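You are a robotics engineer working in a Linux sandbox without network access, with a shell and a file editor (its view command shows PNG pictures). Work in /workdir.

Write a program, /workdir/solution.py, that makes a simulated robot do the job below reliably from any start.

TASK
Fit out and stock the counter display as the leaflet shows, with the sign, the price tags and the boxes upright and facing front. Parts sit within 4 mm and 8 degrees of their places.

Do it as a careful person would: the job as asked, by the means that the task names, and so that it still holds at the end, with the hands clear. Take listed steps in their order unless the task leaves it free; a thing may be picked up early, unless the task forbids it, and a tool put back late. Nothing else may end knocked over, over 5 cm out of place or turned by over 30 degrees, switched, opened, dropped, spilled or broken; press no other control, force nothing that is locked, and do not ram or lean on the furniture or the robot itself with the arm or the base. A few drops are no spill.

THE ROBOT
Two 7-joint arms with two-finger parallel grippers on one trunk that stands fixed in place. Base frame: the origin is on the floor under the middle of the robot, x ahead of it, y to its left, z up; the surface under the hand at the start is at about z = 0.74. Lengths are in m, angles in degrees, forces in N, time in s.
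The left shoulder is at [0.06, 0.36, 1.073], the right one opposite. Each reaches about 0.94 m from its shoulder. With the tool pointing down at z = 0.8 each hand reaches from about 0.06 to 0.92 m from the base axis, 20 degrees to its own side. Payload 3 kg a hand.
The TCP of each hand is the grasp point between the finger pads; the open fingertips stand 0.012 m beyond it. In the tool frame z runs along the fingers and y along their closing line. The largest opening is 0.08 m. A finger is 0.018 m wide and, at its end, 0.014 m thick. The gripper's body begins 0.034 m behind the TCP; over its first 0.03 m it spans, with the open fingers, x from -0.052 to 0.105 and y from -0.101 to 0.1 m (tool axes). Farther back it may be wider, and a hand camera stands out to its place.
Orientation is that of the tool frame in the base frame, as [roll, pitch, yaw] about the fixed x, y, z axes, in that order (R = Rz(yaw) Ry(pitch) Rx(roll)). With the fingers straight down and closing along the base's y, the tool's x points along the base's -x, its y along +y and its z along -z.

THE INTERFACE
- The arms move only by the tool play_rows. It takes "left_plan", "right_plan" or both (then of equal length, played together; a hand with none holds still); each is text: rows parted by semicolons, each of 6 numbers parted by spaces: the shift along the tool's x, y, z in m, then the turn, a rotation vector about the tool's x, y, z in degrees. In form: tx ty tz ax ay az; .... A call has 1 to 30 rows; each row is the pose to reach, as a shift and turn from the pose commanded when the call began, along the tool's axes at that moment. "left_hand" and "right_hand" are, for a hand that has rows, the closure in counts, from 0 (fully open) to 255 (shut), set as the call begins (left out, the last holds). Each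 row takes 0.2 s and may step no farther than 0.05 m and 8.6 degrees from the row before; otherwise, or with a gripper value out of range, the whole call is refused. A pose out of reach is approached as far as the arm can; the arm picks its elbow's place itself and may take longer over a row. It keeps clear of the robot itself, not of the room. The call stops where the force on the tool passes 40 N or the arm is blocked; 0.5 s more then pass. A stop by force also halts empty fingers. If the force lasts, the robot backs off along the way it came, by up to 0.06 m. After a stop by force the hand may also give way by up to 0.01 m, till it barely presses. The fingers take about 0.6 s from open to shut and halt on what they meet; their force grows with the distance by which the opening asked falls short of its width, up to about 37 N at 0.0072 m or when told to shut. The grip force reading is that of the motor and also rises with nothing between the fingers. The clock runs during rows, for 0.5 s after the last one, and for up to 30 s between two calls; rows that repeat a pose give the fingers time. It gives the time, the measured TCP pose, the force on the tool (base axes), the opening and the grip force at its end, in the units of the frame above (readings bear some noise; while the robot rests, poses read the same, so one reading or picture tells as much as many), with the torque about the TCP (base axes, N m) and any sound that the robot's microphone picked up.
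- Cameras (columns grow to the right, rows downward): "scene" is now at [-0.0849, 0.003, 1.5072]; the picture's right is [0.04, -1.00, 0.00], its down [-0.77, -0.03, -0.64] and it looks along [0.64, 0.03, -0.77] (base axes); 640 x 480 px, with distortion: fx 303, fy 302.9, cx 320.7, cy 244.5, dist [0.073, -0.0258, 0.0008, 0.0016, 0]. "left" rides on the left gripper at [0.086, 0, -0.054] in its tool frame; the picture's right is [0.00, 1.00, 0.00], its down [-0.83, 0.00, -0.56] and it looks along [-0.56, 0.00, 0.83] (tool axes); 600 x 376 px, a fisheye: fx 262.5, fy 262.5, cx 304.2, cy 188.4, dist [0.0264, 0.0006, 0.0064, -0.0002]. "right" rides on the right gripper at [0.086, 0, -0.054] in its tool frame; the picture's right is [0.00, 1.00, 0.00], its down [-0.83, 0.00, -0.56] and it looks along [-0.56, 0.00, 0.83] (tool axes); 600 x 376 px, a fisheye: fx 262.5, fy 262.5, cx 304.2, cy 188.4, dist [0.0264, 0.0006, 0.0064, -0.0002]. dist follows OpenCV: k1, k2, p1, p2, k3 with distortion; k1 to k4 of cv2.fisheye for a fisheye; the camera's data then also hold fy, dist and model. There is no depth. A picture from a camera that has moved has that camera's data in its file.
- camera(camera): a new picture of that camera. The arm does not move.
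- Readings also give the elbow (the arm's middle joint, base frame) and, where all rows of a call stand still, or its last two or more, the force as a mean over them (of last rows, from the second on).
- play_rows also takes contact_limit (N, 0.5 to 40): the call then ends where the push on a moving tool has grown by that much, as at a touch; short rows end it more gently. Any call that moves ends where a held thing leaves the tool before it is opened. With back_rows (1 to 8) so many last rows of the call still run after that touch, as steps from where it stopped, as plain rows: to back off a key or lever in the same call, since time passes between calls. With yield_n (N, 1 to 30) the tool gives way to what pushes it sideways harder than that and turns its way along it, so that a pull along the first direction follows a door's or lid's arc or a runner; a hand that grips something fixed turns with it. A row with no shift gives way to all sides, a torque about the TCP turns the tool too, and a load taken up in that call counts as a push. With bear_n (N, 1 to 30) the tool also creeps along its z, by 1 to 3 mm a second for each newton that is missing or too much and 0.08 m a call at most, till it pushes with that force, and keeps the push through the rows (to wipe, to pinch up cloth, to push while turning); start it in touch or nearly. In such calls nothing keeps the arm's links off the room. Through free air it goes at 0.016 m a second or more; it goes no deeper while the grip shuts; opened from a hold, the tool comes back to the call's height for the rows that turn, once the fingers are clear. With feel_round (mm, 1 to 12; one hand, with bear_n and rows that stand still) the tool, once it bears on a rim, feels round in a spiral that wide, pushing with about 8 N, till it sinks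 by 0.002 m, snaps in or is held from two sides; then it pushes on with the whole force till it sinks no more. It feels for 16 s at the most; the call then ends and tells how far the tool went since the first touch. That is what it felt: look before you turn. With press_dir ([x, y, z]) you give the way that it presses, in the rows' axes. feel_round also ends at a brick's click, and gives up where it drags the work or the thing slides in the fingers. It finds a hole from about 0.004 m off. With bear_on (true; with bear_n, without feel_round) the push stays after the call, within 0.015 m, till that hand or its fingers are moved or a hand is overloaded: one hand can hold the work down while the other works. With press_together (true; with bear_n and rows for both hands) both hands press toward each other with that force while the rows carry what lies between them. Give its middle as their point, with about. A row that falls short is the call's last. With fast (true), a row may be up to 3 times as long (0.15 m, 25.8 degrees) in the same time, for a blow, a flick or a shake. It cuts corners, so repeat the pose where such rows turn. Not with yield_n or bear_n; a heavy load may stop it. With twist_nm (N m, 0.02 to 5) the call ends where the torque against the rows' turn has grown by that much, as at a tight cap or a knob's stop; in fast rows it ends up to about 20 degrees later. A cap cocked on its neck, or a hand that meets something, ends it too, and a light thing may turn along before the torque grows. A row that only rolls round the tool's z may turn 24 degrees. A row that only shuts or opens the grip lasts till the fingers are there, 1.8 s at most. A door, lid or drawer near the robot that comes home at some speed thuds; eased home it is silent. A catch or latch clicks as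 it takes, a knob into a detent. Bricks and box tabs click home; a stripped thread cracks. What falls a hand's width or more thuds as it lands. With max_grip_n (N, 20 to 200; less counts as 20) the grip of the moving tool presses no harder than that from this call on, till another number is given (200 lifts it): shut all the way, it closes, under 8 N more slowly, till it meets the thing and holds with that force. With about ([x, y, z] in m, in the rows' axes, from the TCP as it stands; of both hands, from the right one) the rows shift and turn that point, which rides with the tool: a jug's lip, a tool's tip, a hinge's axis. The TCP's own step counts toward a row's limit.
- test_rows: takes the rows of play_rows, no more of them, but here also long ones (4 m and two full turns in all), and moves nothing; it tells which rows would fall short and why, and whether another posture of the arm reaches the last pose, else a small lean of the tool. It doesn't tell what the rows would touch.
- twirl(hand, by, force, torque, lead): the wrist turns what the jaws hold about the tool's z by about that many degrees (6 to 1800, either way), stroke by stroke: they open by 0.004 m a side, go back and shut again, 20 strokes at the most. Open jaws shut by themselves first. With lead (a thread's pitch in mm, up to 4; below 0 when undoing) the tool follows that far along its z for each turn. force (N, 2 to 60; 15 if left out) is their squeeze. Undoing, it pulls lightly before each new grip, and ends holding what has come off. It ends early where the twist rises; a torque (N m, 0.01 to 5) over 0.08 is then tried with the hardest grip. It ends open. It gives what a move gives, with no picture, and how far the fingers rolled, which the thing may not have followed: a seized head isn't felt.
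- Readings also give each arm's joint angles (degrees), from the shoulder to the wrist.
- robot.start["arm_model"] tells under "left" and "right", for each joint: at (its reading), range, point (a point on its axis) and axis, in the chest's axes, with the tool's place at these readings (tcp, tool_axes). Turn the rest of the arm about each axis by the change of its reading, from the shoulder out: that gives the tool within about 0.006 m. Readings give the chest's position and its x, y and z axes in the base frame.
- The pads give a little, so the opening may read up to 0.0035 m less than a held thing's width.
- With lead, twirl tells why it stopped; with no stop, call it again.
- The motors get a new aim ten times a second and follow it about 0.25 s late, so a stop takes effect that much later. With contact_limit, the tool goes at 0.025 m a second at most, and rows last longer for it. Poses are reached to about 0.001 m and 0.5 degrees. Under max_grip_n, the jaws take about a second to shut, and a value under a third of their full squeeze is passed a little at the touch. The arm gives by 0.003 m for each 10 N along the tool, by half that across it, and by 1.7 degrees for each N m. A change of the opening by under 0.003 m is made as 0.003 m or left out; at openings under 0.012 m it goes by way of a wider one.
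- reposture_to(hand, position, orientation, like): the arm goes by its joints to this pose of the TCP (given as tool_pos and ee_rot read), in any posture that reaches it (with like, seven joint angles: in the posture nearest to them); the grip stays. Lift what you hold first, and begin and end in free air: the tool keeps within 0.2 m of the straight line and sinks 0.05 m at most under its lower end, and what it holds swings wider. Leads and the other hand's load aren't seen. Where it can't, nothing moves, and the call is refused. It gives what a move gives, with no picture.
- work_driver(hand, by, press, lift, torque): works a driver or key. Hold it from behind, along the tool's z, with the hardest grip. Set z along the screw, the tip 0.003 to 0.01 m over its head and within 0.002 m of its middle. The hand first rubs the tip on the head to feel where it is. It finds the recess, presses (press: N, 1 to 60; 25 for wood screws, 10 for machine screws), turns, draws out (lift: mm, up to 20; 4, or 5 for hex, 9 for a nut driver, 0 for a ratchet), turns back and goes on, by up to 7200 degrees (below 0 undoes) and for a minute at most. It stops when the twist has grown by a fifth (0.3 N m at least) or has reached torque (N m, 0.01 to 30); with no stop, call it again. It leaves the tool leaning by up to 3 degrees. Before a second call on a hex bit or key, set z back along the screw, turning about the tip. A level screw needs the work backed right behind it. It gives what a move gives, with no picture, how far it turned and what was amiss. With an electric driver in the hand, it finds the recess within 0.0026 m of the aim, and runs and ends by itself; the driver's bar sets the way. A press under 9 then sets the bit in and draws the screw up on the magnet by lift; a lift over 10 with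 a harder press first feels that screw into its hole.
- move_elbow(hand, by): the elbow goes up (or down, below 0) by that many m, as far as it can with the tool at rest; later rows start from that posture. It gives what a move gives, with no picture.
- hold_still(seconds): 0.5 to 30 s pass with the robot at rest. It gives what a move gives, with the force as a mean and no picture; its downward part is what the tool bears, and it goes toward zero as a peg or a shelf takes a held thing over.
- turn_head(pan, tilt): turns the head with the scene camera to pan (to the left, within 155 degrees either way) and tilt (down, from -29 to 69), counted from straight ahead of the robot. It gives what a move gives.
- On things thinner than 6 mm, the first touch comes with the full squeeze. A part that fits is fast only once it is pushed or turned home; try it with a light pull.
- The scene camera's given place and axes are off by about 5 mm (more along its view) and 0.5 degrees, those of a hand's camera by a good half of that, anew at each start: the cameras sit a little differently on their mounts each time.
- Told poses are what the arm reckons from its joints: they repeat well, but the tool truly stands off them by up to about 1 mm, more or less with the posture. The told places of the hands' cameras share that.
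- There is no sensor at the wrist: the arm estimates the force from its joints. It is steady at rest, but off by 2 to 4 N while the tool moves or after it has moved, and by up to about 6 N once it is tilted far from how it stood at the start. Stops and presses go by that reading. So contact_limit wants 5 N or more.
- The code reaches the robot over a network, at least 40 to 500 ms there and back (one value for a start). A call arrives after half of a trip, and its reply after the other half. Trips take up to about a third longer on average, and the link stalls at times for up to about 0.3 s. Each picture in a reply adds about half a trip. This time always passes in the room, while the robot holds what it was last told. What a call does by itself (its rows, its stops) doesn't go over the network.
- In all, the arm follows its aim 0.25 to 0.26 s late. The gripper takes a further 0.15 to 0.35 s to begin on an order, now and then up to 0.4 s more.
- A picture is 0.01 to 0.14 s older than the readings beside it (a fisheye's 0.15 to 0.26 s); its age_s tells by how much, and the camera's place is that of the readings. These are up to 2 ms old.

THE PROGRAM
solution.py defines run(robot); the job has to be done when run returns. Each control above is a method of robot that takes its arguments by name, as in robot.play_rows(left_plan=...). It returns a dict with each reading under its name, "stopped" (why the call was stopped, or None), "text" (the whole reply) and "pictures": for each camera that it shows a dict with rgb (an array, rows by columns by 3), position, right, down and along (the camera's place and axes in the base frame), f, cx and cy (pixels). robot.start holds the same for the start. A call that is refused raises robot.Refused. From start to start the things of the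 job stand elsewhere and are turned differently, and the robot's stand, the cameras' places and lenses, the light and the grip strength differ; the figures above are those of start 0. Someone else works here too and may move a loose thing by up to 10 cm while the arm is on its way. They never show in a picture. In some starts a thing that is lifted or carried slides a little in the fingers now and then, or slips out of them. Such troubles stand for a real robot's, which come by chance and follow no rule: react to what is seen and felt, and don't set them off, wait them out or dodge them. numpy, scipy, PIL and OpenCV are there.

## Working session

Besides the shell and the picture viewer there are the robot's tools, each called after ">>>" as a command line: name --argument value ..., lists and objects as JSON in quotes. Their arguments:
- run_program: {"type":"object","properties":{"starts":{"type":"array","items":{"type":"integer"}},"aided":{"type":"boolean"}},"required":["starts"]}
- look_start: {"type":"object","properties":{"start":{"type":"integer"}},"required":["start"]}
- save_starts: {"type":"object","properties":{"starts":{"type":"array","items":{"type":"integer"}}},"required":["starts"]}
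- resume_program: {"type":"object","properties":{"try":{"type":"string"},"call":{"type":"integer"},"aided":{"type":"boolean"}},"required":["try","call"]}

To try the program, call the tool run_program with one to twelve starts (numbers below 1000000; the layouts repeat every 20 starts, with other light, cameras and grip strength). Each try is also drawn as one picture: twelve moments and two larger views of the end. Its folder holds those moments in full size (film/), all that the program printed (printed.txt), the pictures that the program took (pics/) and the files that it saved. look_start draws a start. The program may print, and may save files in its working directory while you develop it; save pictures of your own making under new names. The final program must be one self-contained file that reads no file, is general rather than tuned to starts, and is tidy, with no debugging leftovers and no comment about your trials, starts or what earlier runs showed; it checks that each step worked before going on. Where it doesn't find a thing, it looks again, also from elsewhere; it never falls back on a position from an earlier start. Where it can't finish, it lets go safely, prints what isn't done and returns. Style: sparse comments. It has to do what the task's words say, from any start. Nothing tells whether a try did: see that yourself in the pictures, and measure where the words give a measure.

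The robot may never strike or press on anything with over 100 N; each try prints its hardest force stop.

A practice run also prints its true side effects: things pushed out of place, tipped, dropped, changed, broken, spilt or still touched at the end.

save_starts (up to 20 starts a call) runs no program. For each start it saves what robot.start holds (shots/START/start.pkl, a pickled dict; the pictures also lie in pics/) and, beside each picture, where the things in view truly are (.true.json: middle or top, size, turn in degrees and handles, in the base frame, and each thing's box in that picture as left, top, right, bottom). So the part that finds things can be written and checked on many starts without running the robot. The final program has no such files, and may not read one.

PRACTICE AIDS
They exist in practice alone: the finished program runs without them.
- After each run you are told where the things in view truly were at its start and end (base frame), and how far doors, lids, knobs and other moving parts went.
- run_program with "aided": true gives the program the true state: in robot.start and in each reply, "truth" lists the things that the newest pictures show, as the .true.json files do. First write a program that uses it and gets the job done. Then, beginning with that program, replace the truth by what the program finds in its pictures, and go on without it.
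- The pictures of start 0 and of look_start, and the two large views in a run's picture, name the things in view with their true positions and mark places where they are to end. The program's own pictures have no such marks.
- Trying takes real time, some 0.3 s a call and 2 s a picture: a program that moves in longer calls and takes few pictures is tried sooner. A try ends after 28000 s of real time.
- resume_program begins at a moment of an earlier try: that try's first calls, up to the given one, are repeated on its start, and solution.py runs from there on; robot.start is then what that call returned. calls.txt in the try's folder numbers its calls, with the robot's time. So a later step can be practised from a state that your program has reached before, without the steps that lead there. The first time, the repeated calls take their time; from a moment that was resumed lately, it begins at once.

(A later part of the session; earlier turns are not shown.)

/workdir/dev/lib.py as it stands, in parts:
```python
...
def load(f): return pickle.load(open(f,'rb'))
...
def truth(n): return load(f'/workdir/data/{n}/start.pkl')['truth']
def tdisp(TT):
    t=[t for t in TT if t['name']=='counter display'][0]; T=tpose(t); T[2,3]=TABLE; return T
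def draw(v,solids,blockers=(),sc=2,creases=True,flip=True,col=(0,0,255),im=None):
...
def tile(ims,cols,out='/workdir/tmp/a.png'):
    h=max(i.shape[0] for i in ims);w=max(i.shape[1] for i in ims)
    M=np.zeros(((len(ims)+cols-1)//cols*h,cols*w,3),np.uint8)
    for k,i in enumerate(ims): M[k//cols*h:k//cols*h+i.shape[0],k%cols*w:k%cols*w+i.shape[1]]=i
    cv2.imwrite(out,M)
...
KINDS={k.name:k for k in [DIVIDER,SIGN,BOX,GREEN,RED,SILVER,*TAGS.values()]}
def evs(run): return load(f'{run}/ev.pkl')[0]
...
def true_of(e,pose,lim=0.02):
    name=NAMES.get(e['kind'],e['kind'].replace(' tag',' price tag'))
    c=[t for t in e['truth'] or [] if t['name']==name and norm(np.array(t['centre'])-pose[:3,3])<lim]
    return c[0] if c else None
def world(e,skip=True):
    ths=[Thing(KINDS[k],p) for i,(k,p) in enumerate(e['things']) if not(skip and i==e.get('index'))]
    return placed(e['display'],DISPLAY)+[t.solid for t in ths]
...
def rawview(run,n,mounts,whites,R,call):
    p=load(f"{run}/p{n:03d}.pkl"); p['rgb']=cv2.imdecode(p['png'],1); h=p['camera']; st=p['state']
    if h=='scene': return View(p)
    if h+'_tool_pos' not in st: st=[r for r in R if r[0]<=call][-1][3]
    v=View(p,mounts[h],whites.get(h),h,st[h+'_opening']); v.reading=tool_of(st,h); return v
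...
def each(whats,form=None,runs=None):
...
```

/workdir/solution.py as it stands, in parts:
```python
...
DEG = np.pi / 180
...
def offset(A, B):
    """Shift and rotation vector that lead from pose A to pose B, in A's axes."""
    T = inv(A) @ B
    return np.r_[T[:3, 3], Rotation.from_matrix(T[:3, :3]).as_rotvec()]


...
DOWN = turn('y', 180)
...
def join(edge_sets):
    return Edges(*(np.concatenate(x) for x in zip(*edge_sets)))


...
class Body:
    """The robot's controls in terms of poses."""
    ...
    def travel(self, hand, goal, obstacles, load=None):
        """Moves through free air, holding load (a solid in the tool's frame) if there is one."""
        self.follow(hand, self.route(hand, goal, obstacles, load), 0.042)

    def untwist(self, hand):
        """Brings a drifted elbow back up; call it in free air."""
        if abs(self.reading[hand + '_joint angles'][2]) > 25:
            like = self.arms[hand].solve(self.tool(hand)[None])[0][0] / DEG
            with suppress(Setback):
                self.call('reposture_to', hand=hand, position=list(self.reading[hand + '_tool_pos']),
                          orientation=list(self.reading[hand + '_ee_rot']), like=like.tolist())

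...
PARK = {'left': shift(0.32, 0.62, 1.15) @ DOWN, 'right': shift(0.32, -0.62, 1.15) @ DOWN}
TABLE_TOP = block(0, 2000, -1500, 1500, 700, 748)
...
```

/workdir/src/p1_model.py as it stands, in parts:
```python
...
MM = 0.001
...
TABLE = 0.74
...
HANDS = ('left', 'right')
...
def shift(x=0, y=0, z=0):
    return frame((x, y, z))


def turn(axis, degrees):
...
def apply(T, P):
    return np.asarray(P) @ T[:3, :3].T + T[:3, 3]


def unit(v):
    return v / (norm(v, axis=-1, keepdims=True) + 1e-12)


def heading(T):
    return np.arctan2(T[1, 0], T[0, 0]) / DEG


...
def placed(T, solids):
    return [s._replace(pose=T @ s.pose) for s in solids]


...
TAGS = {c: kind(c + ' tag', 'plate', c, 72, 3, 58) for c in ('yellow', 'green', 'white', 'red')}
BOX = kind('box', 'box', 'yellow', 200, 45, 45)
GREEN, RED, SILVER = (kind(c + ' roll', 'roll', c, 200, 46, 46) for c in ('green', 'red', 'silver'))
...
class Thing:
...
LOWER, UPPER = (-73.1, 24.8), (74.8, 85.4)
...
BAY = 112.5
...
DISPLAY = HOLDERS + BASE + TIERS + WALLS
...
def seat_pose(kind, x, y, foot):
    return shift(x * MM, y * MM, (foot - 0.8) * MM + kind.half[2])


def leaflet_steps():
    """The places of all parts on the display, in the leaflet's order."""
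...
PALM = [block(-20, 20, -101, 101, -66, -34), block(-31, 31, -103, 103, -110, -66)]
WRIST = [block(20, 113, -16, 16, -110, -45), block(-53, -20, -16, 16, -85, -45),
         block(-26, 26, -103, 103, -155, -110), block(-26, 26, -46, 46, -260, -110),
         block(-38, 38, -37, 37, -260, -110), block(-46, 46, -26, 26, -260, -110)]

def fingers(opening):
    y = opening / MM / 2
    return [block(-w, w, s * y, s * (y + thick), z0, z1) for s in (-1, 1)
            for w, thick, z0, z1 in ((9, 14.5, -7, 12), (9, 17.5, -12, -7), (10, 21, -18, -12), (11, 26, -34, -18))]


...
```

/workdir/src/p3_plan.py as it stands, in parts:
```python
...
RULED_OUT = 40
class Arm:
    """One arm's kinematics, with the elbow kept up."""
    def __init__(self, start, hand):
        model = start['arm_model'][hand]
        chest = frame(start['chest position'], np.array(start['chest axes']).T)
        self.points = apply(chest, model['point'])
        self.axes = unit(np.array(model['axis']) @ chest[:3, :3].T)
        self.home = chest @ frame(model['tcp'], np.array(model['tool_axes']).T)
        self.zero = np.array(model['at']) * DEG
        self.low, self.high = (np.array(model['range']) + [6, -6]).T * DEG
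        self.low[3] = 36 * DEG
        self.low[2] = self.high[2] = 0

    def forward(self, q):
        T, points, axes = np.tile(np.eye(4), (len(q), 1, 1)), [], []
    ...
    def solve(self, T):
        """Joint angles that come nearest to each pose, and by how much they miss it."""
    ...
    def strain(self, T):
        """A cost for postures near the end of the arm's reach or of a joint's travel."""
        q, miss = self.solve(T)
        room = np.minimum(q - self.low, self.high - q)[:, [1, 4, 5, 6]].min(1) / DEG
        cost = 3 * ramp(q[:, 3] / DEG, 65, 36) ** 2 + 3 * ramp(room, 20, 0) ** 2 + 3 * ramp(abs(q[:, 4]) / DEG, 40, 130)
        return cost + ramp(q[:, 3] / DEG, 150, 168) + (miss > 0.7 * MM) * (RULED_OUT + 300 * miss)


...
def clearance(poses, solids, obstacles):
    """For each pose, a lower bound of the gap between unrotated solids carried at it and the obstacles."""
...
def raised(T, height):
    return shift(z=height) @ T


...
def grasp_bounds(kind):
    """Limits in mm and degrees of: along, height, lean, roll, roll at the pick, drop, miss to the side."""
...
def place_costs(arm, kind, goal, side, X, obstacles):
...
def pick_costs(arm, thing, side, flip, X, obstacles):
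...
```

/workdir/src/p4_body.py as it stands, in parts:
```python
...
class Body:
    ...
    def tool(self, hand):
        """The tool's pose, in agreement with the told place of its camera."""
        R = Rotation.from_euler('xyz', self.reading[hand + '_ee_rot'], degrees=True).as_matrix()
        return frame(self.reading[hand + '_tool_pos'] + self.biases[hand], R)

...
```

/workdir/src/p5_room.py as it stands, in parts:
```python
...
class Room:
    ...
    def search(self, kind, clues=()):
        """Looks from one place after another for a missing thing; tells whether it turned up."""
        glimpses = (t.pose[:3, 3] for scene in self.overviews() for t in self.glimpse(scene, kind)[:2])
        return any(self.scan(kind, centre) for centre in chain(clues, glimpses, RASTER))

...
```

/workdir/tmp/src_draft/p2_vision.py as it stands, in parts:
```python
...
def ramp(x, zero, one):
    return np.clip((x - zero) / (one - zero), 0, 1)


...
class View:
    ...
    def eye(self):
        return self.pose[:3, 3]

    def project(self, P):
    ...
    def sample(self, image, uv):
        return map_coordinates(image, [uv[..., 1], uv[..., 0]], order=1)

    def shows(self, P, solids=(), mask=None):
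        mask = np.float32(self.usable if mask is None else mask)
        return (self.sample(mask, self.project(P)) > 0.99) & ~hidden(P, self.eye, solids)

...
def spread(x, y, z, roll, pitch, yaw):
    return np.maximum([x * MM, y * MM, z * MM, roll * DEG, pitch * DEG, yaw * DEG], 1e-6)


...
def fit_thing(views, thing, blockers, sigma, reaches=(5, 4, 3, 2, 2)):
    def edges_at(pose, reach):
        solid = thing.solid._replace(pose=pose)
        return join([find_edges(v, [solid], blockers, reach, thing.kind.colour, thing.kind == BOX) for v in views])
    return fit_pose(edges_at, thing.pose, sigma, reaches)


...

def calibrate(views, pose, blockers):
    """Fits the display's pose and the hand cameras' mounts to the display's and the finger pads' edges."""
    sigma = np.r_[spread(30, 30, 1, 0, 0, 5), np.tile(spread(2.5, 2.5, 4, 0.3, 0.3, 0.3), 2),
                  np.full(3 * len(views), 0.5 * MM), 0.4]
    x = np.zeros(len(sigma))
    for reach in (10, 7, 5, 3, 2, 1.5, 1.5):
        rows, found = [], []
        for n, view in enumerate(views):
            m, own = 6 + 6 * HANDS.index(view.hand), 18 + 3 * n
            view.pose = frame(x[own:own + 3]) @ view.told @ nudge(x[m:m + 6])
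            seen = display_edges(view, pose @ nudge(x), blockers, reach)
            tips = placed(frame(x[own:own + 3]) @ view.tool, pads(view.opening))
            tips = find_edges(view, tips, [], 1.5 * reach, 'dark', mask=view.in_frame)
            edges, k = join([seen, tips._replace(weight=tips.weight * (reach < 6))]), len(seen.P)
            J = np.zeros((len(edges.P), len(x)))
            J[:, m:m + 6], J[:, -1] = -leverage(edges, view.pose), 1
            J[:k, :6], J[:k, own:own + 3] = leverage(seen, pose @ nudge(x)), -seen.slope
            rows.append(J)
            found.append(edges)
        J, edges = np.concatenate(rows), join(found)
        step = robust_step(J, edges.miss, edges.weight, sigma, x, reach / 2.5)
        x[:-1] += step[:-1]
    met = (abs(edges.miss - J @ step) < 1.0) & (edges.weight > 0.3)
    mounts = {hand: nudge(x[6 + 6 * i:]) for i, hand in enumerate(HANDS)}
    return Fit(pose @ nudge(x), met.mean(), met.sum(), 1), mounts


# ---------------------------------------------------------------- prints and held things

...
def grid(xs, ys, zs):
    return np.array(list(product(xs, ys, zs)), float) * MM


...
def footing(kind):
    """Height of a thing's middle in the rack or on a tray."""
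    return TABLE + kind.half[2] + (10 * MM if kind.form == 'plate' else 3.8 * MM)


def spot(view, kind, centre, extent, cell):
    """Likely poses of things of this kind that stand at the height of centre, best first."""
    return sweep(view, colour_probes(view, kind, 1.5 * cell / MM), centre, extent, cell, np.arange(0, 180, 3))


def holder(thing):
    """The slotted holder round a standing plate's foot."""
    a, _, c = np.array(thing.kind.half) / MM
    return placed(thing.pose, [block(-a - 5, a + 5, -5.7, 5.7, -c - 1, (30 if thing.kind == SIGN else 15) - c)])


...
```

View /workdir/tmp/a.png

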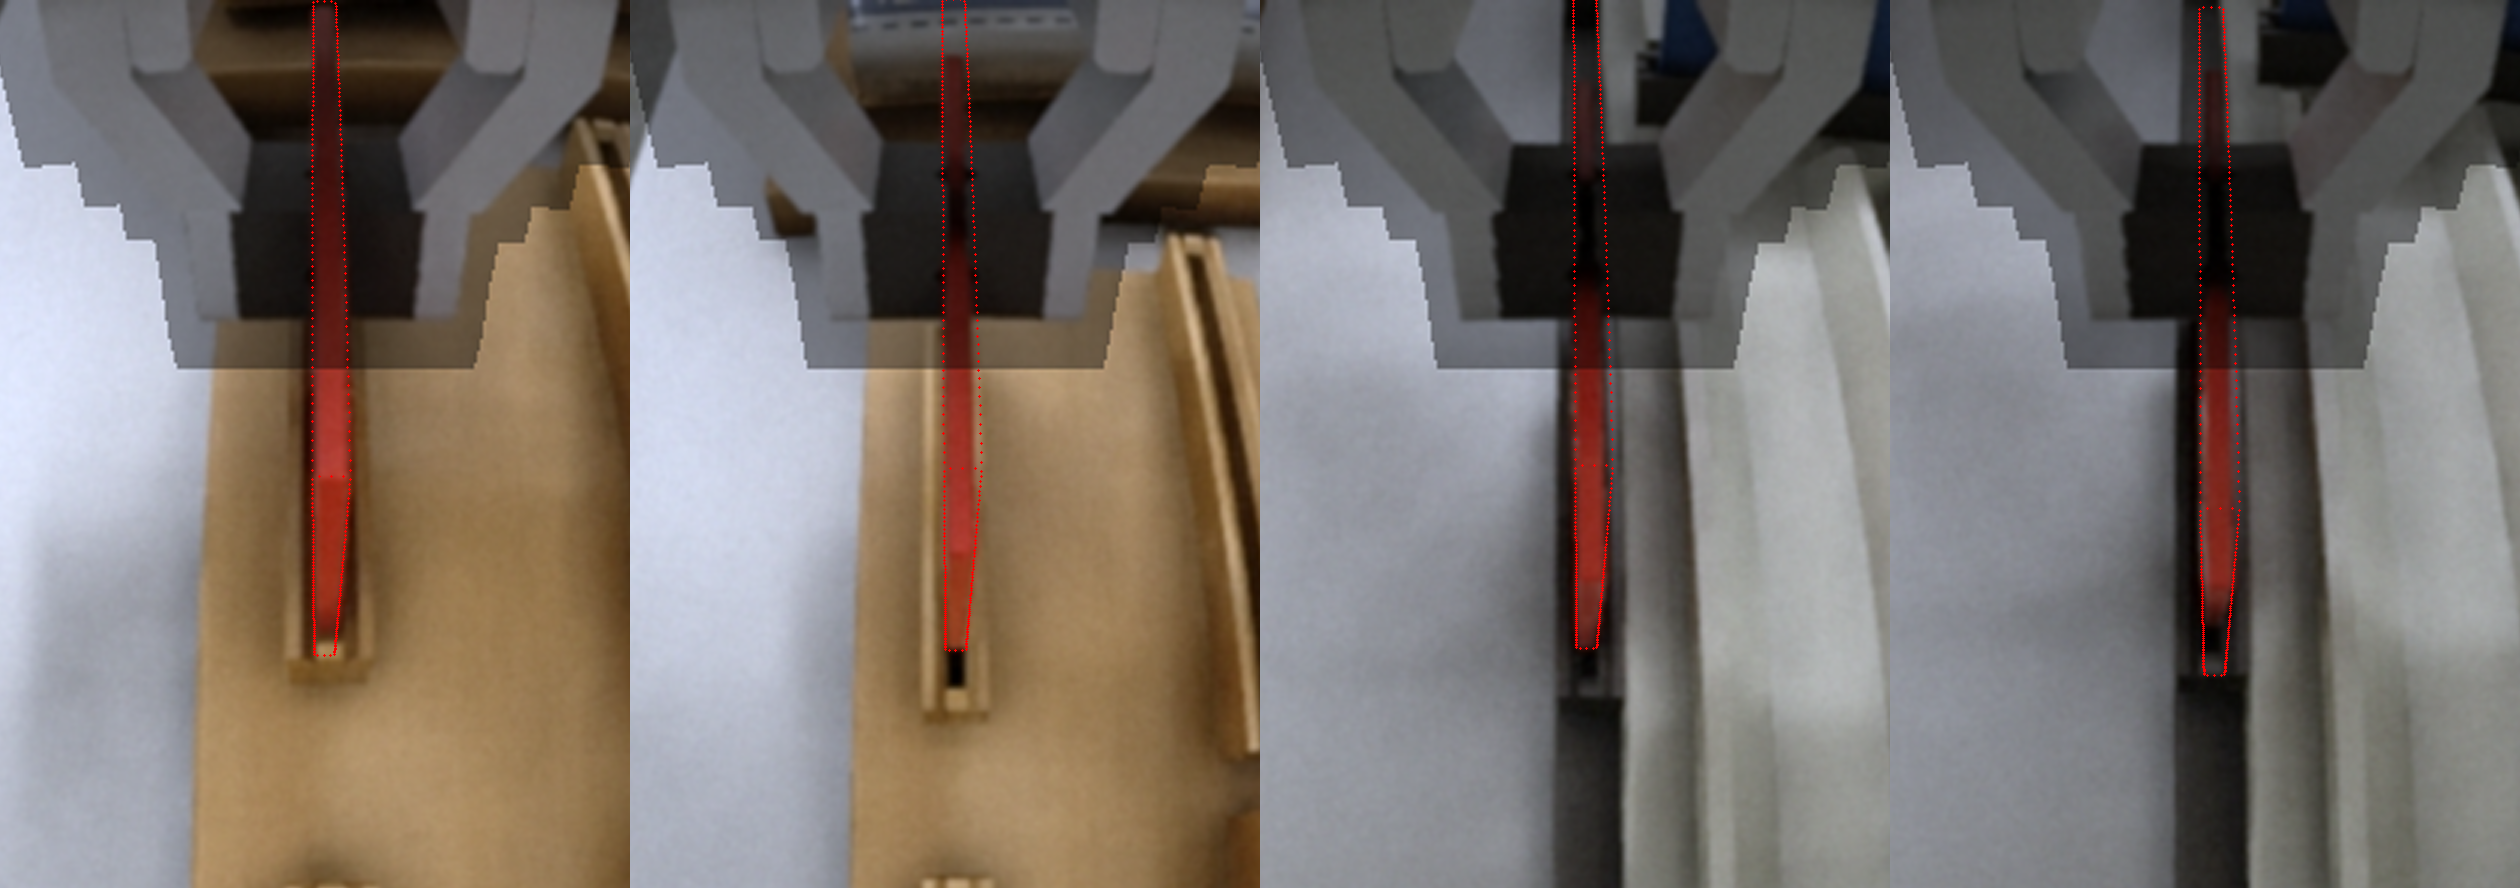

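```bash
cd /workdir && python3 - <<'EOF'
exec(open('/workdir/dev/lib.py').read())
ims=[]
for e,v in each(('post','again'),runs=['/workdir/runs/012_start40']):
    if e['pic'] in (112,113):
        k=KINDS[e['kind']]; im=draw(v,[Thing(k,e['fit'][0]).solid],sc=2,flip=False); im=draw(v,[Thing(k,e['display']@[p for p in leaflet_steps() if p.name=='green roll, top'][0].pose).solid],sc=2,flip=False,im=im,col=(255,0,0))
        ims.append(np.ascontiguousarray(im[::-1,::-1][100:700,200:1000]))
for e,v in each(('sight',),runs=['/workdir/runs/012_start59']):
    if e['pic']==28:
        ims.append(draw(v,placed(e['fit'][0],DISPLAY),placed(e['fit'][0],DISPLAY),sc=2,creases=False)[100:700,200:1000])
for e,v in each(('survey',),runs=['/workdir/runs/012_start59']):
    ims.append(draw(v,[Thing(KINDS[k],p).solid for k,p in e['things']],sc=2)[100:700,200:1000])
    print([ (k,p[:3,3].round(3)) for k,p in e['things'] if 'tag' in k])
    for score,pose in spot(v,TAGS['red'],(0.45,0.03,footing(TAGS['red'])),0.28,2*MM):
        t=Thing(TAGS['red'],pose); f=fit_thing([v],t,world(e)+holder(t),spread(10,10,0.3,0,0,5)); print(score,pose[:3,3],heading(pose),f[1:])
tile(ims,2)
EOF
grep -h "sight" runs/012*/log.txt | sed 's/.*sup//; s/ .*//' | sort | head -40 | tr '\n' ' '
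```

```text
[('yellow tag', array([ 0.45, -0.13,  0.78])), ('green tag', array([0.42, 0.09, 0.78])), ('white tag', array([ 0.43, -0.02,  0.78]))]
0.30276158 [0.41 0.17 0.78] 84.0 (np.float64(0.4166666666666667), np.int64(15), np.float64(1.0))
0.36/583 0.40/251 0.45/307 0.45/710 0.46/326 0.47/323 0.47/742 0.49/362 0.50/373 0.53/315 0.54/247 0.54/343 0.54/361 0.54/406 0.54/859 0.55/241 0.55/305 0.55/308 0.55/323 0.55/395 0.56/405 0.57/265 0.57/420 0.58/403 0.59/329 0.59/351 0.59/419 0.59/873 0.60/297 0.60/424 0.60/77 0.61/273 0.61/340 0.61/417 0.61/424 0.61/428 0.62/358 0.62/417 0.62/417 0.63/282 
```

View /workdir/tmp/a.png

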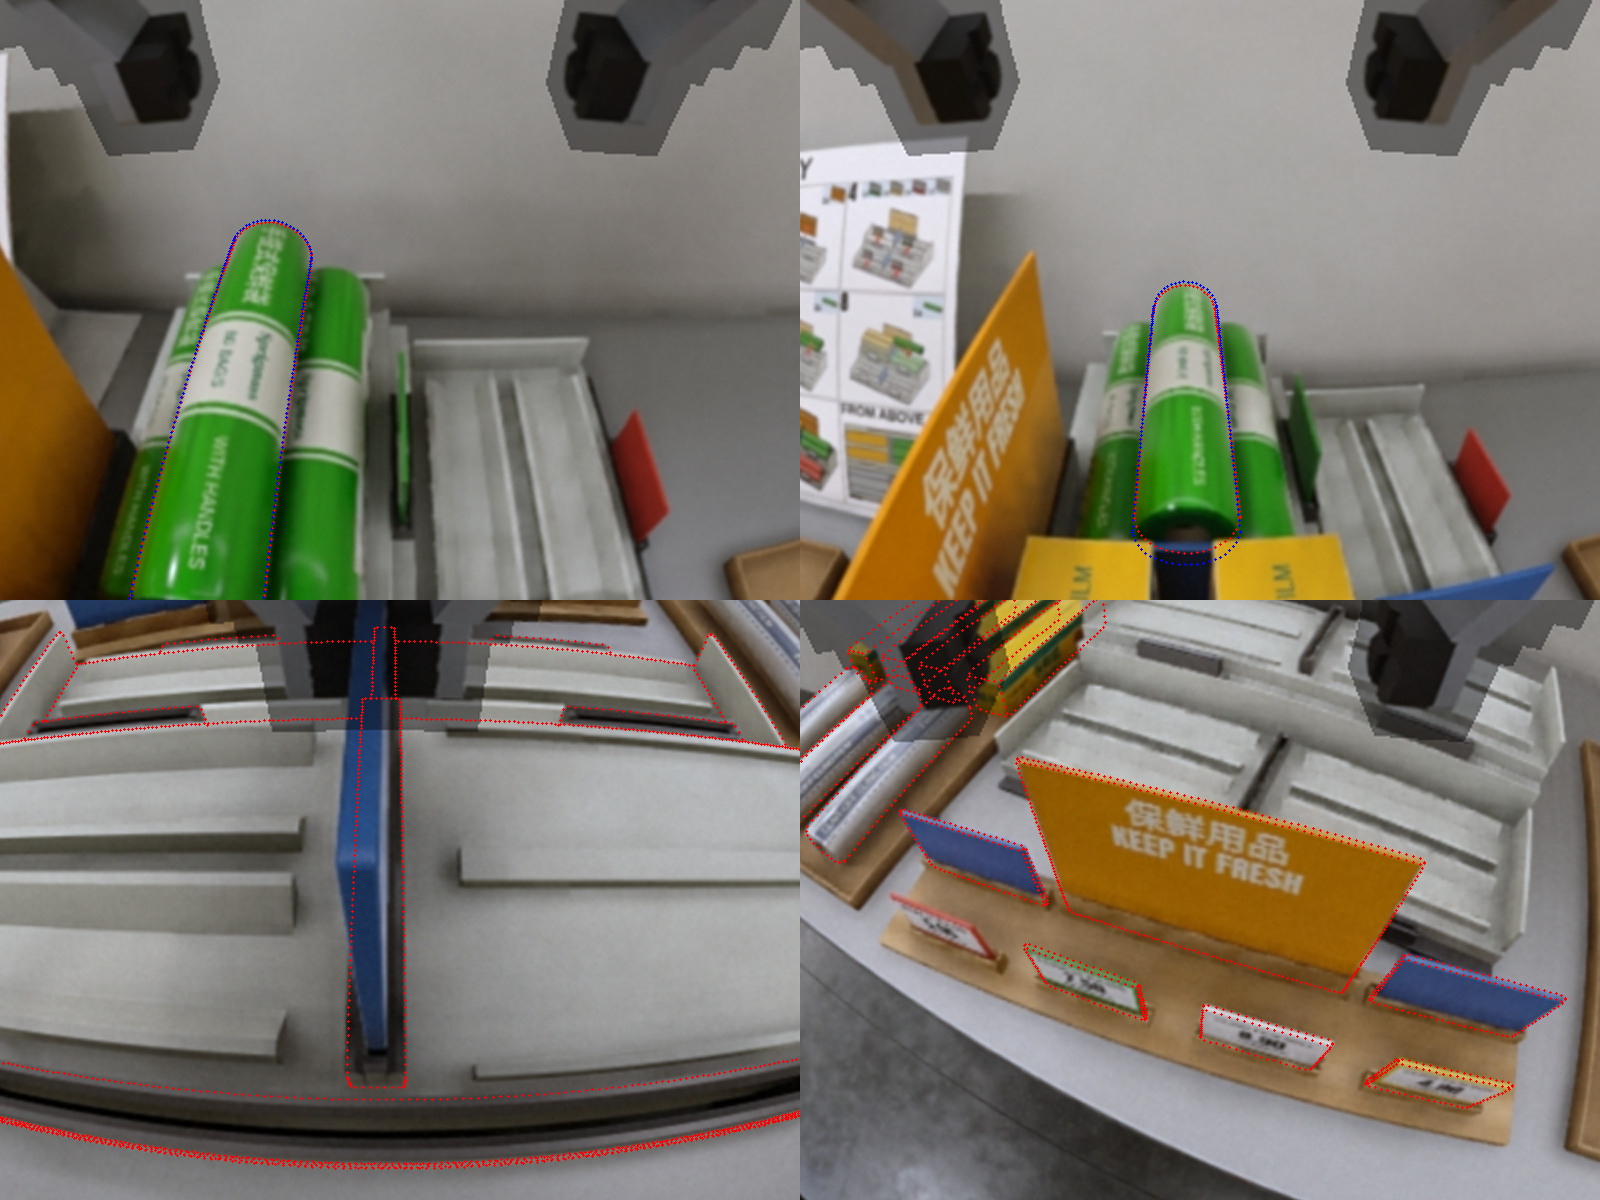

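```bash
cd /workdir
cat > tmp/v1.py <<'EOF'
exec(open('/workdir/dev/lib.py').read())
import warnings; warnings.simplefilter('ignore')
runs=sorted(glob.glob('/workdir/runs/012_*'))
# moved things?
for run in sorted(glob.glob('/workdir/runs/01[012]_*')):
    E=evs(run); n=int(run.split('start')[1])%20; T0=truth(n)
    for e in E:
        if e['what']=='gripped':
            t=true_of(e,e['pose'])
            if t:
                d=min(norm(np.array(t['centre'])-u['centre']) for u in T0 if u['name']==t['name'])
                if d>0.004 and not(t['name']=='snack bag roll'): print(run[-12:],e['pic'],t['name'],d)
res={}
for e,v in each(('pre','post'),('box',),runs):
    t=Thing(BOX,e['fit'][0]); a,b,c=np.array(BOX.half)/MM; eye=apply(inv(t.pose),v.eye); bl=world(e)
    def ratio(P):
        uv=v.project(apply(t.pose,P)); r,g,bb=(v.sample(v.rgb[...,k],uv)+0.03 for k in range(3)); return np.median(g/r)
    band=grid(np.linspace(-70,70,40),[np.sign(eye[1])*b],np.linspace(0.55,0.85,20)*c); top=grid(np.linspace(-70,70,40),np.linspace(-15,15,5),[c])
    res.setdefault(int(np.sign(eye[1])),[]).append([(abs(eye[1])-b*MM)/norm(eye),v.shows(apply(t.pose,band),bl).mean(),ratio(band),ratio(band)/ratio(top)])
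for k,r in res.items(): print(k); print(np.array(sorted(r,key=lambda x:x[3]))[[0,1,2,3,4,5,-3,-2,-1]] if len(r)>9 else np.array(r), len(r))
EOF
python3 tmp/v1.py
cat > tmp/v2.py <<'EOF'
exec(open('/workdir/dev/lib.py').read())
import warnings; warnings.simplefilter('ignore')
src=open('/workdir/src/p2_vision.py').read()
fn=src[src.index('def calibrate'):src.index('# ---------------------------------------------------------------- prints')]
sz=float(sys.argv[1]); exec(fn.replace('spread(30, 30, 1, 0, 0, 5)','spread(30, 30, %f, 0, 0, 5)'%sz))
res={}; DD=[]
for run in sorted(glob.glob('/workdir/runs/01[012]_*')):
    E,R=load(run+'/ev.pkl'); e=E[0]; wh=[x for x in E if x['what']=='survey'][0]['whites']
    vs=[rawview(run,n,{h:np.eye(4) for h in HANDS},wh,R,3) for n in range(2,8)]
    f,m=calibrate(vs,shift(*e['fit'][0][:2,3],TABLE)@turn('z',heading(e['fit'][0])),[Thing(KINDS[k],p).solid for k,p in e['things']])
    tr=[x for x in E if x['truth'] and any(t['name']=='counter display' for t in x['truth'])][0]['truth']
    DD.append(np.r_[(f.pose[:3,3]-tdisp(tr)[:3,3])/MM,f.support])
    for e in E:
        if e['what'] in('pre',) and e['kind']!='green roll':
            v=rawview(run,e['pic'],m,wh,R,e['call']); k=KINDS[e['kind']]; t=Thing(k,e['fit'][0].copy()); tr=true_of(e,t.pose)
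            if not tr or abs(tr['centre'][2]-footing(k))>0.003: continue
            t.pose[2,3]=footing(k); e['display']=f.pose
            g=fit_thing([v],t,world(e)+(holder(t) if k.form=='plate' else []),spread(4,4,0.5,0,0.5,3))
            d=(np.array(tr['centre'])-g.pose[:3,3])/MM; ey=unit((v.eye-g.pose[:3,3])*[1,1,0])
            res.setdefault(k.form,[]).append(np.r_[d@v.tool[:3,:3],d@ey,norm(d[:2]),g.support])
print(sz,'display',np.mean(DD,0),np.std(DD,0))
for k,r in res.items(): print(k,len(r),np.mean(r,0),np.std(r,0),np.max(abs(np.array(r)),0))
EOF
(python3 tmp/v2.py 1 > tmp/o1.txt & python3 tmp/v2.py 0.1 > tmp/o2.txt; wait; cat tmp/o1.txt tmp/o2.txt)
```

```text
/012_start47 37 header sign 0.4106799240284336
/012_start48 67 red price tag 0.009433981132056611
1
[[0.32 1.   0.71 0.9 ]
 [0.33 1.   0.73 0.91]
 [0.32 1.   0.71 0.88]
 [0.33 1.   0.75 0.93]
 [0.32 1.   0.74 0.9 ]
 [0.32 1.   0.76 0.93]
 [0.32 1.   0.76 0.93]] 7
-1
[[0.16 1.   1.03 1.25]
 [0.34 1.   1.17 1.41]
 [0.35 1.   1.28 1.49]
 [0.35 1.   1.25 1.51]
 [0.34 1.   1.3  1.56]
 [0.33 1.   1.3  1.57]
 [0.33 1.   1.55 1.91]
 [0.34 1.   1.65 2.02]
 [0.33 1.   1.71 2.09]] 33
1.0 display [-0.51 -0.11 -1.26  0.74] [0.82 0.57 0.37 0.03]
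plate 99 [ 0.49  0.05 -0.09  0.35  1.03  0.96] [0.73 0.79 0.03 0.79 0.59 0.05] [2.59 2.08 0.17 2.51 2.6  1.  ]
box 48 [ 0.11  0.5   0.18 -0.02  0.81  0.94] [0.54 0.67 0.1  0.76 0.59 0.07] [1.2  2.22 0.41 2.23 2.38 0.99]
roll 40 [ 0.68  0.17 -0.35  0.7   1.12  0.95] [0.8  0.68 0.1  0.81 0.59 0.04] [2.16 1.99 0.8  2.29 2.32 0.99]
0.1 display [-0.48 -0.12 -0.09  0.74] [0.83 0.56 0.03 0.03]
plate 99 [ 0.64  0.07 -0.09  0.48  1.11  0.96] [0.74 0.77 0.03 0.79 0.56 0.05] [2.66 2.03 0.16 2.56 2.67 1.  ]
box 48 [0.25 0.48 0.2  0.11 0.84 0.94] [0.55 0.66 0.1  0.75 0.58 0.07] [1.28 2.17 0.42 2.28 2.34 0.99]
roll 40 [ 0.83  0.16 -0.34  0.85  1.2   0.95] [0.8  0.67 0.1  0.81 0.62 0.04] [2.26 2.01 0.82 2.38 2.48 0.99]
```

```bash
cd /workdir && cat src/p*.py | grep -v '#DEV' > solution.py && cat >> solution.py <<'EOF'

import pickle, re
def run(robot):
    body = Body(robot); out = []
    for hand in HANDS: body.travel(hand, PARK[hand], [TABLE_TOP]); body.untwist(hand)
    for name, park in (('a', PARK['left']), ('b', shift(0.33, 0.80, 1.15) @ turn('z', 30) @ DOWN)):
        body.travel('left', park, [TABLE_TOP]); body.untwist('left')
        print(name, body.reading['left_joint angles'], body.reading['left_elbow'])
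        for yaw in (0, 90, -90):
            body.travel('right', shift(0.42, -0.05, 1.05) @ turn('z', yaw + 30) @ DOWN, [TABLE_TOP]); body.untwist('right')
            for z in (0.8, 0.95, 1.05):
                for x in (0.22, 0.26, 0.30, 0.34, 0.38, 0.44):
                    for roll in (0, 20):
                        ys = np.arange(0.05, 0.56, 0.02)
                        poses = [shift(x, y, z) @ turn('x', roll) @ turn('z', yaw) @ DOWN for y in ys]
                        rows = [offset(body.tool('right'), T) / [1, 1, 1, DEG, DEG, DEG] for T in poses]
                        r = robot.test_rows(right_plan='; '.join(' '.join(f'{v:.5f}' for v in row) for row in rows))
                        out.append((name, yaw, z, x, roll, r['text']))
    pickle.dump(out, open('probe.pkl', 'wb'))
    print(out[0][-1][:600])
EOF
```

```text
(no output)
```

>>> run_program --starts '[47]' --aided true

```text
start 47: the program ran to its end; ended at 69 s after 231 calls; force stops 0; side effects: none; picture: runs/013_start47/film.png
truly, at the start (base frame, m): counter display middle [0.741, 0.135, 0.797], turned 2.0 degrees; white price tag middle [0.305, 0.071, 0.779], turned -89.0 degrees; red price tag middle [0.302, 0.291, 0.779], turned -89.0 degrees; yellow price tag middle [0.306, -0.039, 0.779], turned -89.0 degrees; green price tag middle [0.303, 0.181, 0.779], turned -89.0 degrees; shelf divider middle [0.36, 0.301, 0.784], turned -89.0 degrees; shelf divider middle [0.364, -0.049, 0.784], turned -89.0 degrees; header sign middle [0.362, 0.126, 0.825], turned -89.0 degrees; mini cling film roll middle [0.401, 0.457, 0.767], turned 1.0 degrees; mini cling film roll middle [0.403, 0.544, 0.767], turned -3.0 degrees; mini cling film roll middle [0.405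, 0.632, 0.767], turned 0.0 degrees; mini cling film box middle [0.625, 0.431, 0.766], turned 0.0 degrees; mini cling film box middle [0.627, 0.506, 0.766], turned -2.0 degrees; mini cling film box middle [0.629, 0.581, 0.766], turned -1.0 degrees; mini cling film box middle [0.631, 0.656, 0.766], turned -3.0 degrees; snack bag roll middle [0.467, -0.212, 0.767], turned -177.0 degrees
truly, at the end (base frame, m): counter display middle [0.741, 0.135, 0.797], turned 2.0 degrees; white price tag middle [0.305, 0.071, 0.779], turned -89.0 degrees; red price tag middle [0.302, 0.291, 0.779], turned -89.0 degrees; yellow price tag middle [0.306, -0.039, 0.779], turned -89.0 degrees; green price tag middle [0.303, 0.181, 0.779], turned -89.0 degrees; shelf divider middle [0.36, 0.301, 0.784], turned -89.0 degrees; shelf divider middle [0.364, -0.049, 0.784], turned -89.0 degrees; header sign middle [0.362, 0.126, 0.825], turned -89.0 degrees; mini cling film roll middle [0.401, 0.457, 0.767], turned 1.0 degrees; mini cling film roll middle [0.403, 0.544, 0.767], turned -3.0 degrees; mini cling film roll middle [0.405, 0.632, 0.767], turned 0.0 degrees; mini cling film box middle [0.625, 0.431, 0.766], turned 0.0 degrees; mini cling film box middle [0.627, 0.506, 0.766], turned -2.0 degrees; mini cling film box middle [0.629, 0.581, 0.766], turned -1.0 degrees; mini cling film box middle [0.631, 0.656, 0.766], turned -3.0 degrees; snack bag roll middle [0.467, -0.212, 0.767], turned -177.0 degrees
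a [-19.0, -37.6, -20.9, 139.9, -13.0, 76.2, -32.6] [-0.074, 0.345, 1.37]
b [-56.0, -8.0, -2.3, 116.0, -0.5, 71.9, -28.2] [0.0781, 0.393, 1.3971]
right hand would fall short: row 13, 14, 15, 16, 17, 18, 19, 20, 21, 22, 23, 24, 25, 26 (row 13: the arm would meet the other arm; short by 0.015 m and 0.0 degrees; no clear posture reaches the last pose from here)
```

```bash
cd /workdir && python3 - <<'EOF'
import pickle,re,collections
out=pickle.load(open('runs/013_start47/probe.pkl','rb')); T=collections.OrderedDict()
for name,yaw,z,x,roll,text in out:
    m=re.search(r'\(row (\d+): ([^;]*)',text)
    T.setdefault((yaw,z,roll,name),[]).append('%.2f%s'%(0.05+0.02*(int(m.group(1))-1),'*' if 'other arm' in m.group(2) else ' ' if 'reach' in m.group(2) or 'far' in m.group(2) else '?') if m else ' --  ')
for k in sorted(T): print('%-22s'%(k,),' '.join(T[k]))
print(set(re.search(r'\(row (\d+): ([^;]*)',t[-1]).group(2) for t in out if 'row' in t[-1]))
EOF
```

```text
(-90, 0.8, 0, 'a')     0.17? 0.19* 0.21* 0.25* 0.27? 0.27?
(-90, 0.8, 0, 'b')     0.15? 0.21* 0.23* 0.25* 0.27? 0.27?
(-90, 0.8, 20, 'a')    0.27? 0.27* 0.31* 0.35* 0.37? 0.37?
(-90, 0.8, 20, 'b')    0.29* 0.29* 0.31* 0.33* 0.37* 0.37?
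(-90, 0.95, 0, 'a')    0.13? 0.17? 0.23* 0.25* 0.27? 0.27?
(-90, 0.95, 0, 'b')    0.13? 0.17? 0.21* 0.25* 0.27* 0.27?
(-90, 0.95, 20, 'a')   0.23* 0.25* 0.31* 0.35* 0.35? 0.35?
(-90, 0.95, 20, 'b')   0.27? 0.27* 0.27* 0.31* 0.35? 0.35?
(-90, 1.05, 0, 'a')    0.13? 0.15? 0.25? 0.25? 0.27? 0.27?
(-90, 1.05, 0, 'b')    0.13? 0.15? 0.25? 0.25? 0.27? 0.27?
(-90, 1.05, 20, 'a')   0.23? 0.27? 0.31? 0.31? 0.33? 0.33?
(-90, 1.05, 20, 'b')   0.23? 0.25? 0.29? 0.31? 0.33? 0.33?
(0, 0.8, 0, 'a')       0.29* 0.41* 0.43? 0.41? 0.39? 0.37?
(0, 0.8, 0, 'b')       0.27* 0.35* 0.39* 0.41? 0.39? 0.37?
(0, 0.8, 20, 'a')      0.31? 0.49* 0.49? 0.47? 0.45? 0.43?
(0, 0.8, 20, 'b')      0.31? 0.41* 0.45* 0.47? 0.45? 0.43?
(0, 0.95, 0, 'a')      0.31* 0.39* 0.41? 0.41? 0.39? 0.37?
(0, 0.95, 0, 'b')      0.25* 0.33* 0.35* 0.41? 0.39? 0.37?
(0, 0.95, 20, 'a')     0.35* 0.37* 0.49? 0.47? 0.45? 0.43?
(0, 0.95, 20, 'b')     0.31* 0.37* 0.39* 0.45* 0.45? 0.43?
(0, 1.05, 0, 'a')      0.23* 0.41? 0.39? 0.39? 0.37? 0.33?
(0, 1.05, 0, 'b')      0.25* 0.25* 0.29* 0.39? 0.37? 0.33?
(0, 1.05, 20, 'a')     0.25* 0.49? 0.47? 0.47? 0.45? 0.41?
(0, 1.05, 20, 'b')     0.25* 0.27* 0.31* 0.47? 0.45? 0.41?
(90, 0.8, 0, 'a')      0.27* 0.41* 0.43? 0.41? 0.39? 0.37?
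(90, 0.8, 0, 'b')      0.27* 0.35* 0.39* 0.41? 0.39? 0.37?
(90, 0.8, 20, 'a')     0.29? 0.47* 0.49? 0.47? 0.45? 0.43?
(90, 0.8, 20, 'b')     0.29? 0.41* 0.49? 0.47? 0.45? 0.43?
(90, 0.95, 0, 'a')     0.23* 0.39* 0.41? 0.41? 0.39? 0.37?
(90, 0.95, 0, 'b')     0.25* 0.27* 0.35* 0.41? 0.39? 0.35?
(90, 0.95, 20, 'a')    0.27* 0.37* 0.49? 0.47? 0.45? 0.43?
(90, 0.95, 20, 'b')    0.29* 0.31* 0.39* 0.45* 0.45? 0.43?
(90, 1.05, 0, 'a')     0.23* 0.41? 0.39? 0.39? 0.37? 0.33?
(90, 1.05, 0, 'b')     0.23* 0.25* 0.39? 0.39? 0.37? 0.33?
(90, 1.05, 20, 'a')    0.23* 0.49? 0.47? 0.47? 0.45? 0.41?
(90, 1.05, 20, 'b')    0.25* 0.27* 0.47? 0.47? 0.45? 0.41?
{'joint 5, 6 at its end (1 is at the shoulder)', "the arm would meet the robot's body", 'the arm would meet the other arm', 'joint 7 at its end (1 is at the shoulder)', 'the arm is stretched'}
```

```bash
cd /workdir && python3 - <<'EOF'
p='/workdir/src/p3_plan.py'; s=open(p).read()
s=s.replace('''        self.low[2] = self.high[2] = 0
''','''        self.low[2] = self.high[2] = 0
        self.neighbour = apply(chest, start['arm_model'][other(hand)]['point'][0])
''')
s=s.replace('''        """A cost for postures near the end of the arm's reach or of a joint's travel."""''','''        """A cost for postures near the end of the arm's reach, the end of a joint's travel or the other arm."""''')
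s=s.replace('''        return cost + ramp(q[:, 3] / DEG, 150, 168) +''','''        apart = np.min([norm((T[:, :3, 3] - back * T[:, :3, 2] - self.neighbour)[:, :2], axis=1) for back in (0, 0.2)], 0)
        cost += 3 * ramp(apart, 0.35, 0.27) + RULED_OUT * (apart < 0.27)
        return cost + ramp(q[:, 3] / DEG, 150, 168) +''')
open(p,'w').write(s)
p='/workdir/src/p1_model.py'; s=open(p).read()
s=s.replace('''def fingers(opening):''','''def other(hand):
    return HANDS[1 - HANDS.index(hand)]


def fingers(opening):''')
open(p,'w').write(s)
p='/workdir/src/p2_vision.py'; s=open(p).read()
s=s.replace("spread(30, 30, 1, 0, 0, 5)","spread(30, 30, 0.2, 0, 0, 5)")
open(p,'w').write(s)
EOF
cat > tmp/v3.py <<'EOF'
exec(open('/workdir/dev/lib.py').read())
E=evs('runs/012_start48'); e=E[-1]; st=load('data/8/start.pkl'); arms={h:Arm(st,h) for h in HANDS}
print({h:(np.array(st['arm_model'][h]['range'])) .tolist() for h in HANDS})
D=e['display']; things=[Thing(KINDS[k],p) for k,p in e['things']]
obs=lambda x:placed(D,DISPLAY)+[t.solid for t in things if t is not x]+[TABLE_TOP]
goal=D@[p for p in leaflet_steps() if p.name=='green roll, back'][0].pose
low,high=grasp_bounds(GREEN).T; rng=np.random.default_rng(1)
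for hand in HANDS:
  for side in (0,180):
    X=rng.uniform(low,high,(3000,7)); X[:,5]=np.maximum(X[:,5],abs(X[:,6]))
    for size in (0.15,0.1,0.1,0.06,0.04,0.02,0.01):
        c=place_costs(arms[hand],GREEN,goal,side,X,obs(None))[0]; X=X[np.argsort(c)[:20]]; m=np.repeat(X,40,0); X=np.r_[X,(m+rng.normal(size=m.shape)*size*(high-low)*(rng.random(m.shape)<.5)).clip(low,high)]
    c,g,rel,sl=place_costs(arms[hand],GREEN,goal,side,X,obs(None)); k=c.argmin(); tool=rel[k]@g[k]
    q,miss=arms[hand].solve(np.array([tool,raised(tool,.035)]))
    print(hand,side,'%.1f'%c[k],X[k],q[0]/DEG,miss/MM,clearance(tool[None],PALM+WRIST,obs(None))/MM)
    for t in things:
        if t.kind==GREEN: print('    ',t.pose[:3,3],[pick_costs(arms[hand],t,side,f,X[k:k+1],obs(t))[0] for f in (0,180)])
    for x in (-BAY,BAY):
        t=Thing(GREEN,D@seat_pose(GREEN,x,LOWER[0]-31,LOWER[1])); print('    stop',x,[pick_costs(arms[hand],t,side,f,X[k:k+1],obs(t))[0] for f in (0,180)])
EOF
python3 tmp/v3.py
```

```text
{'left': [[-164.0, 164.0], [-99.0, 99.0], [-164.0, 164.0], [6.0, 174.0], [-164.0, 164.0], [-33.0, 179.0], [-209.0, 119.0]], 'right': [[-164.0, 164.0], [-99.0, 99.0], [-164.0, 164.0], [6.0, 174.0], [-164.0, 164.0], [-33.0, 179.0], [-209.0, 119.0]]}
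left 0 53.3 [41.37  4.28 -7.02  4.77 -0.64  3.34 -0.08] [12.3  72.25  0.   36.   -5.77 64.99  6.07] [18.5  18.13] [9.11]
     [ 0.64 -0.21  0.77] [array([52.63]), array([46.47])]
     [ 0.64 -0.39  0.77] [array([89.68]), array([83.65])]
     [ 0.64 -0.3   0.77] [array([71.84]), array([65.24])]
    stop -112.5 [array([95.43]), array([95.04])]
    stop 112.5 [array([155.59]), array([146.61])]
left 180 9.4 [ 53.27   5.98 -16.65   4.16   6.67   2.7    0.41] [  12.06   73.89    0.     36.     -6.34   53.88 -173.6 ] [0.67 0.  ] [3.56]
     [ 0.64 -0.21  0.77] [array([100.17]), array([46.16])]
     [ 0.64 -0.39  0.77] [array([92.04]), array([128.17])]
     [ 0.64 -0.3   0.77] [array([118.91]), array([110.51])]
    stop -112.5 [array([6.86]), array([52.9])]
    stop 112.5 [array([64.82]), array([108.56])]
right 0 91.2 [34.22  4.6  -6.62 14.32 -2.82 10.63 -9.  ] [32.67 72.81  0.   36.    7.65 55.74 38.18] [130.28 129.36] [3.75]
     [ 0.64 -0.21  0.77] [array([1.36]), array([2.47])]
     [ 0.64 -0.39  0.77] [array([2.55]), array([1.28])]
     [ 0.64 -0.3   0.77] [array([2.59]), array([2.44])]
    stop -112.5 [array([94.77]), array([55.13])]
    stop 112.5 [array([153.73]), array([104.03])]
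right 180 87.9 [ 72.25   5.58 -11.07  33.14   6.29  11.    -9.  ] [  30.45   75.49    0.     36.     27.22   40.43 -154.52] [122.89 120.06] [5.14]
     [ 0.64 -0.21  0.77] [array([45.89]), array([1.38])]
     [ 0.64 -0.39  0.77] [array([3.58]), array([45.49])]
     [ 0.64 -0.3   0.77] [array([5.7]), array([5.41])]
    stop -112.5 [array([3.01]), array([51.91])]
    stop 112.5 [array([63.38]), array([101.46])]
```

```bash
cd /workdir && python3 - <<'EOF'
import cv2,numpy as np,glob
fs=sorted(glob.glob('runs/012_start40/film/*'))
print(fs)
ims=[cv2.imread(f) for f in fs]
print(ims[0].shape)
a=[cv2.resize(i[40:340,120:520],None,fx=1.5,fy=1.5,interpolation=cv2.INTER_CUBIC) for i in ims[3:12]]
cv2.imwrite('tmp/a.png',np.vstack([np.hstack(a[i:i+3]) for i in (0,3,6)]))
EOF
```

```text
['runs/012_start40/film/00_0s.png', 'runs/012_start40/film/01_34s.png', 'runs/012_start40/film/02_72s.png', 'runs/012_start40/film/03_112s.png', 'runs/012_start40/film/04_161s.png', 'runs/012_start40/film/05_232s.png', 'runs/012_start40/film/06_367s.png', 'runs/012_start40/film/07_514s.png', 'runs/012_start40/film/08_670s.png', 'runs/012_start40/film/09_797s.png', 'runs/012_start40/film/10_938s.png', 'runs/012_start40/film/11_1075s.png']
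(400, 640, 3)
```

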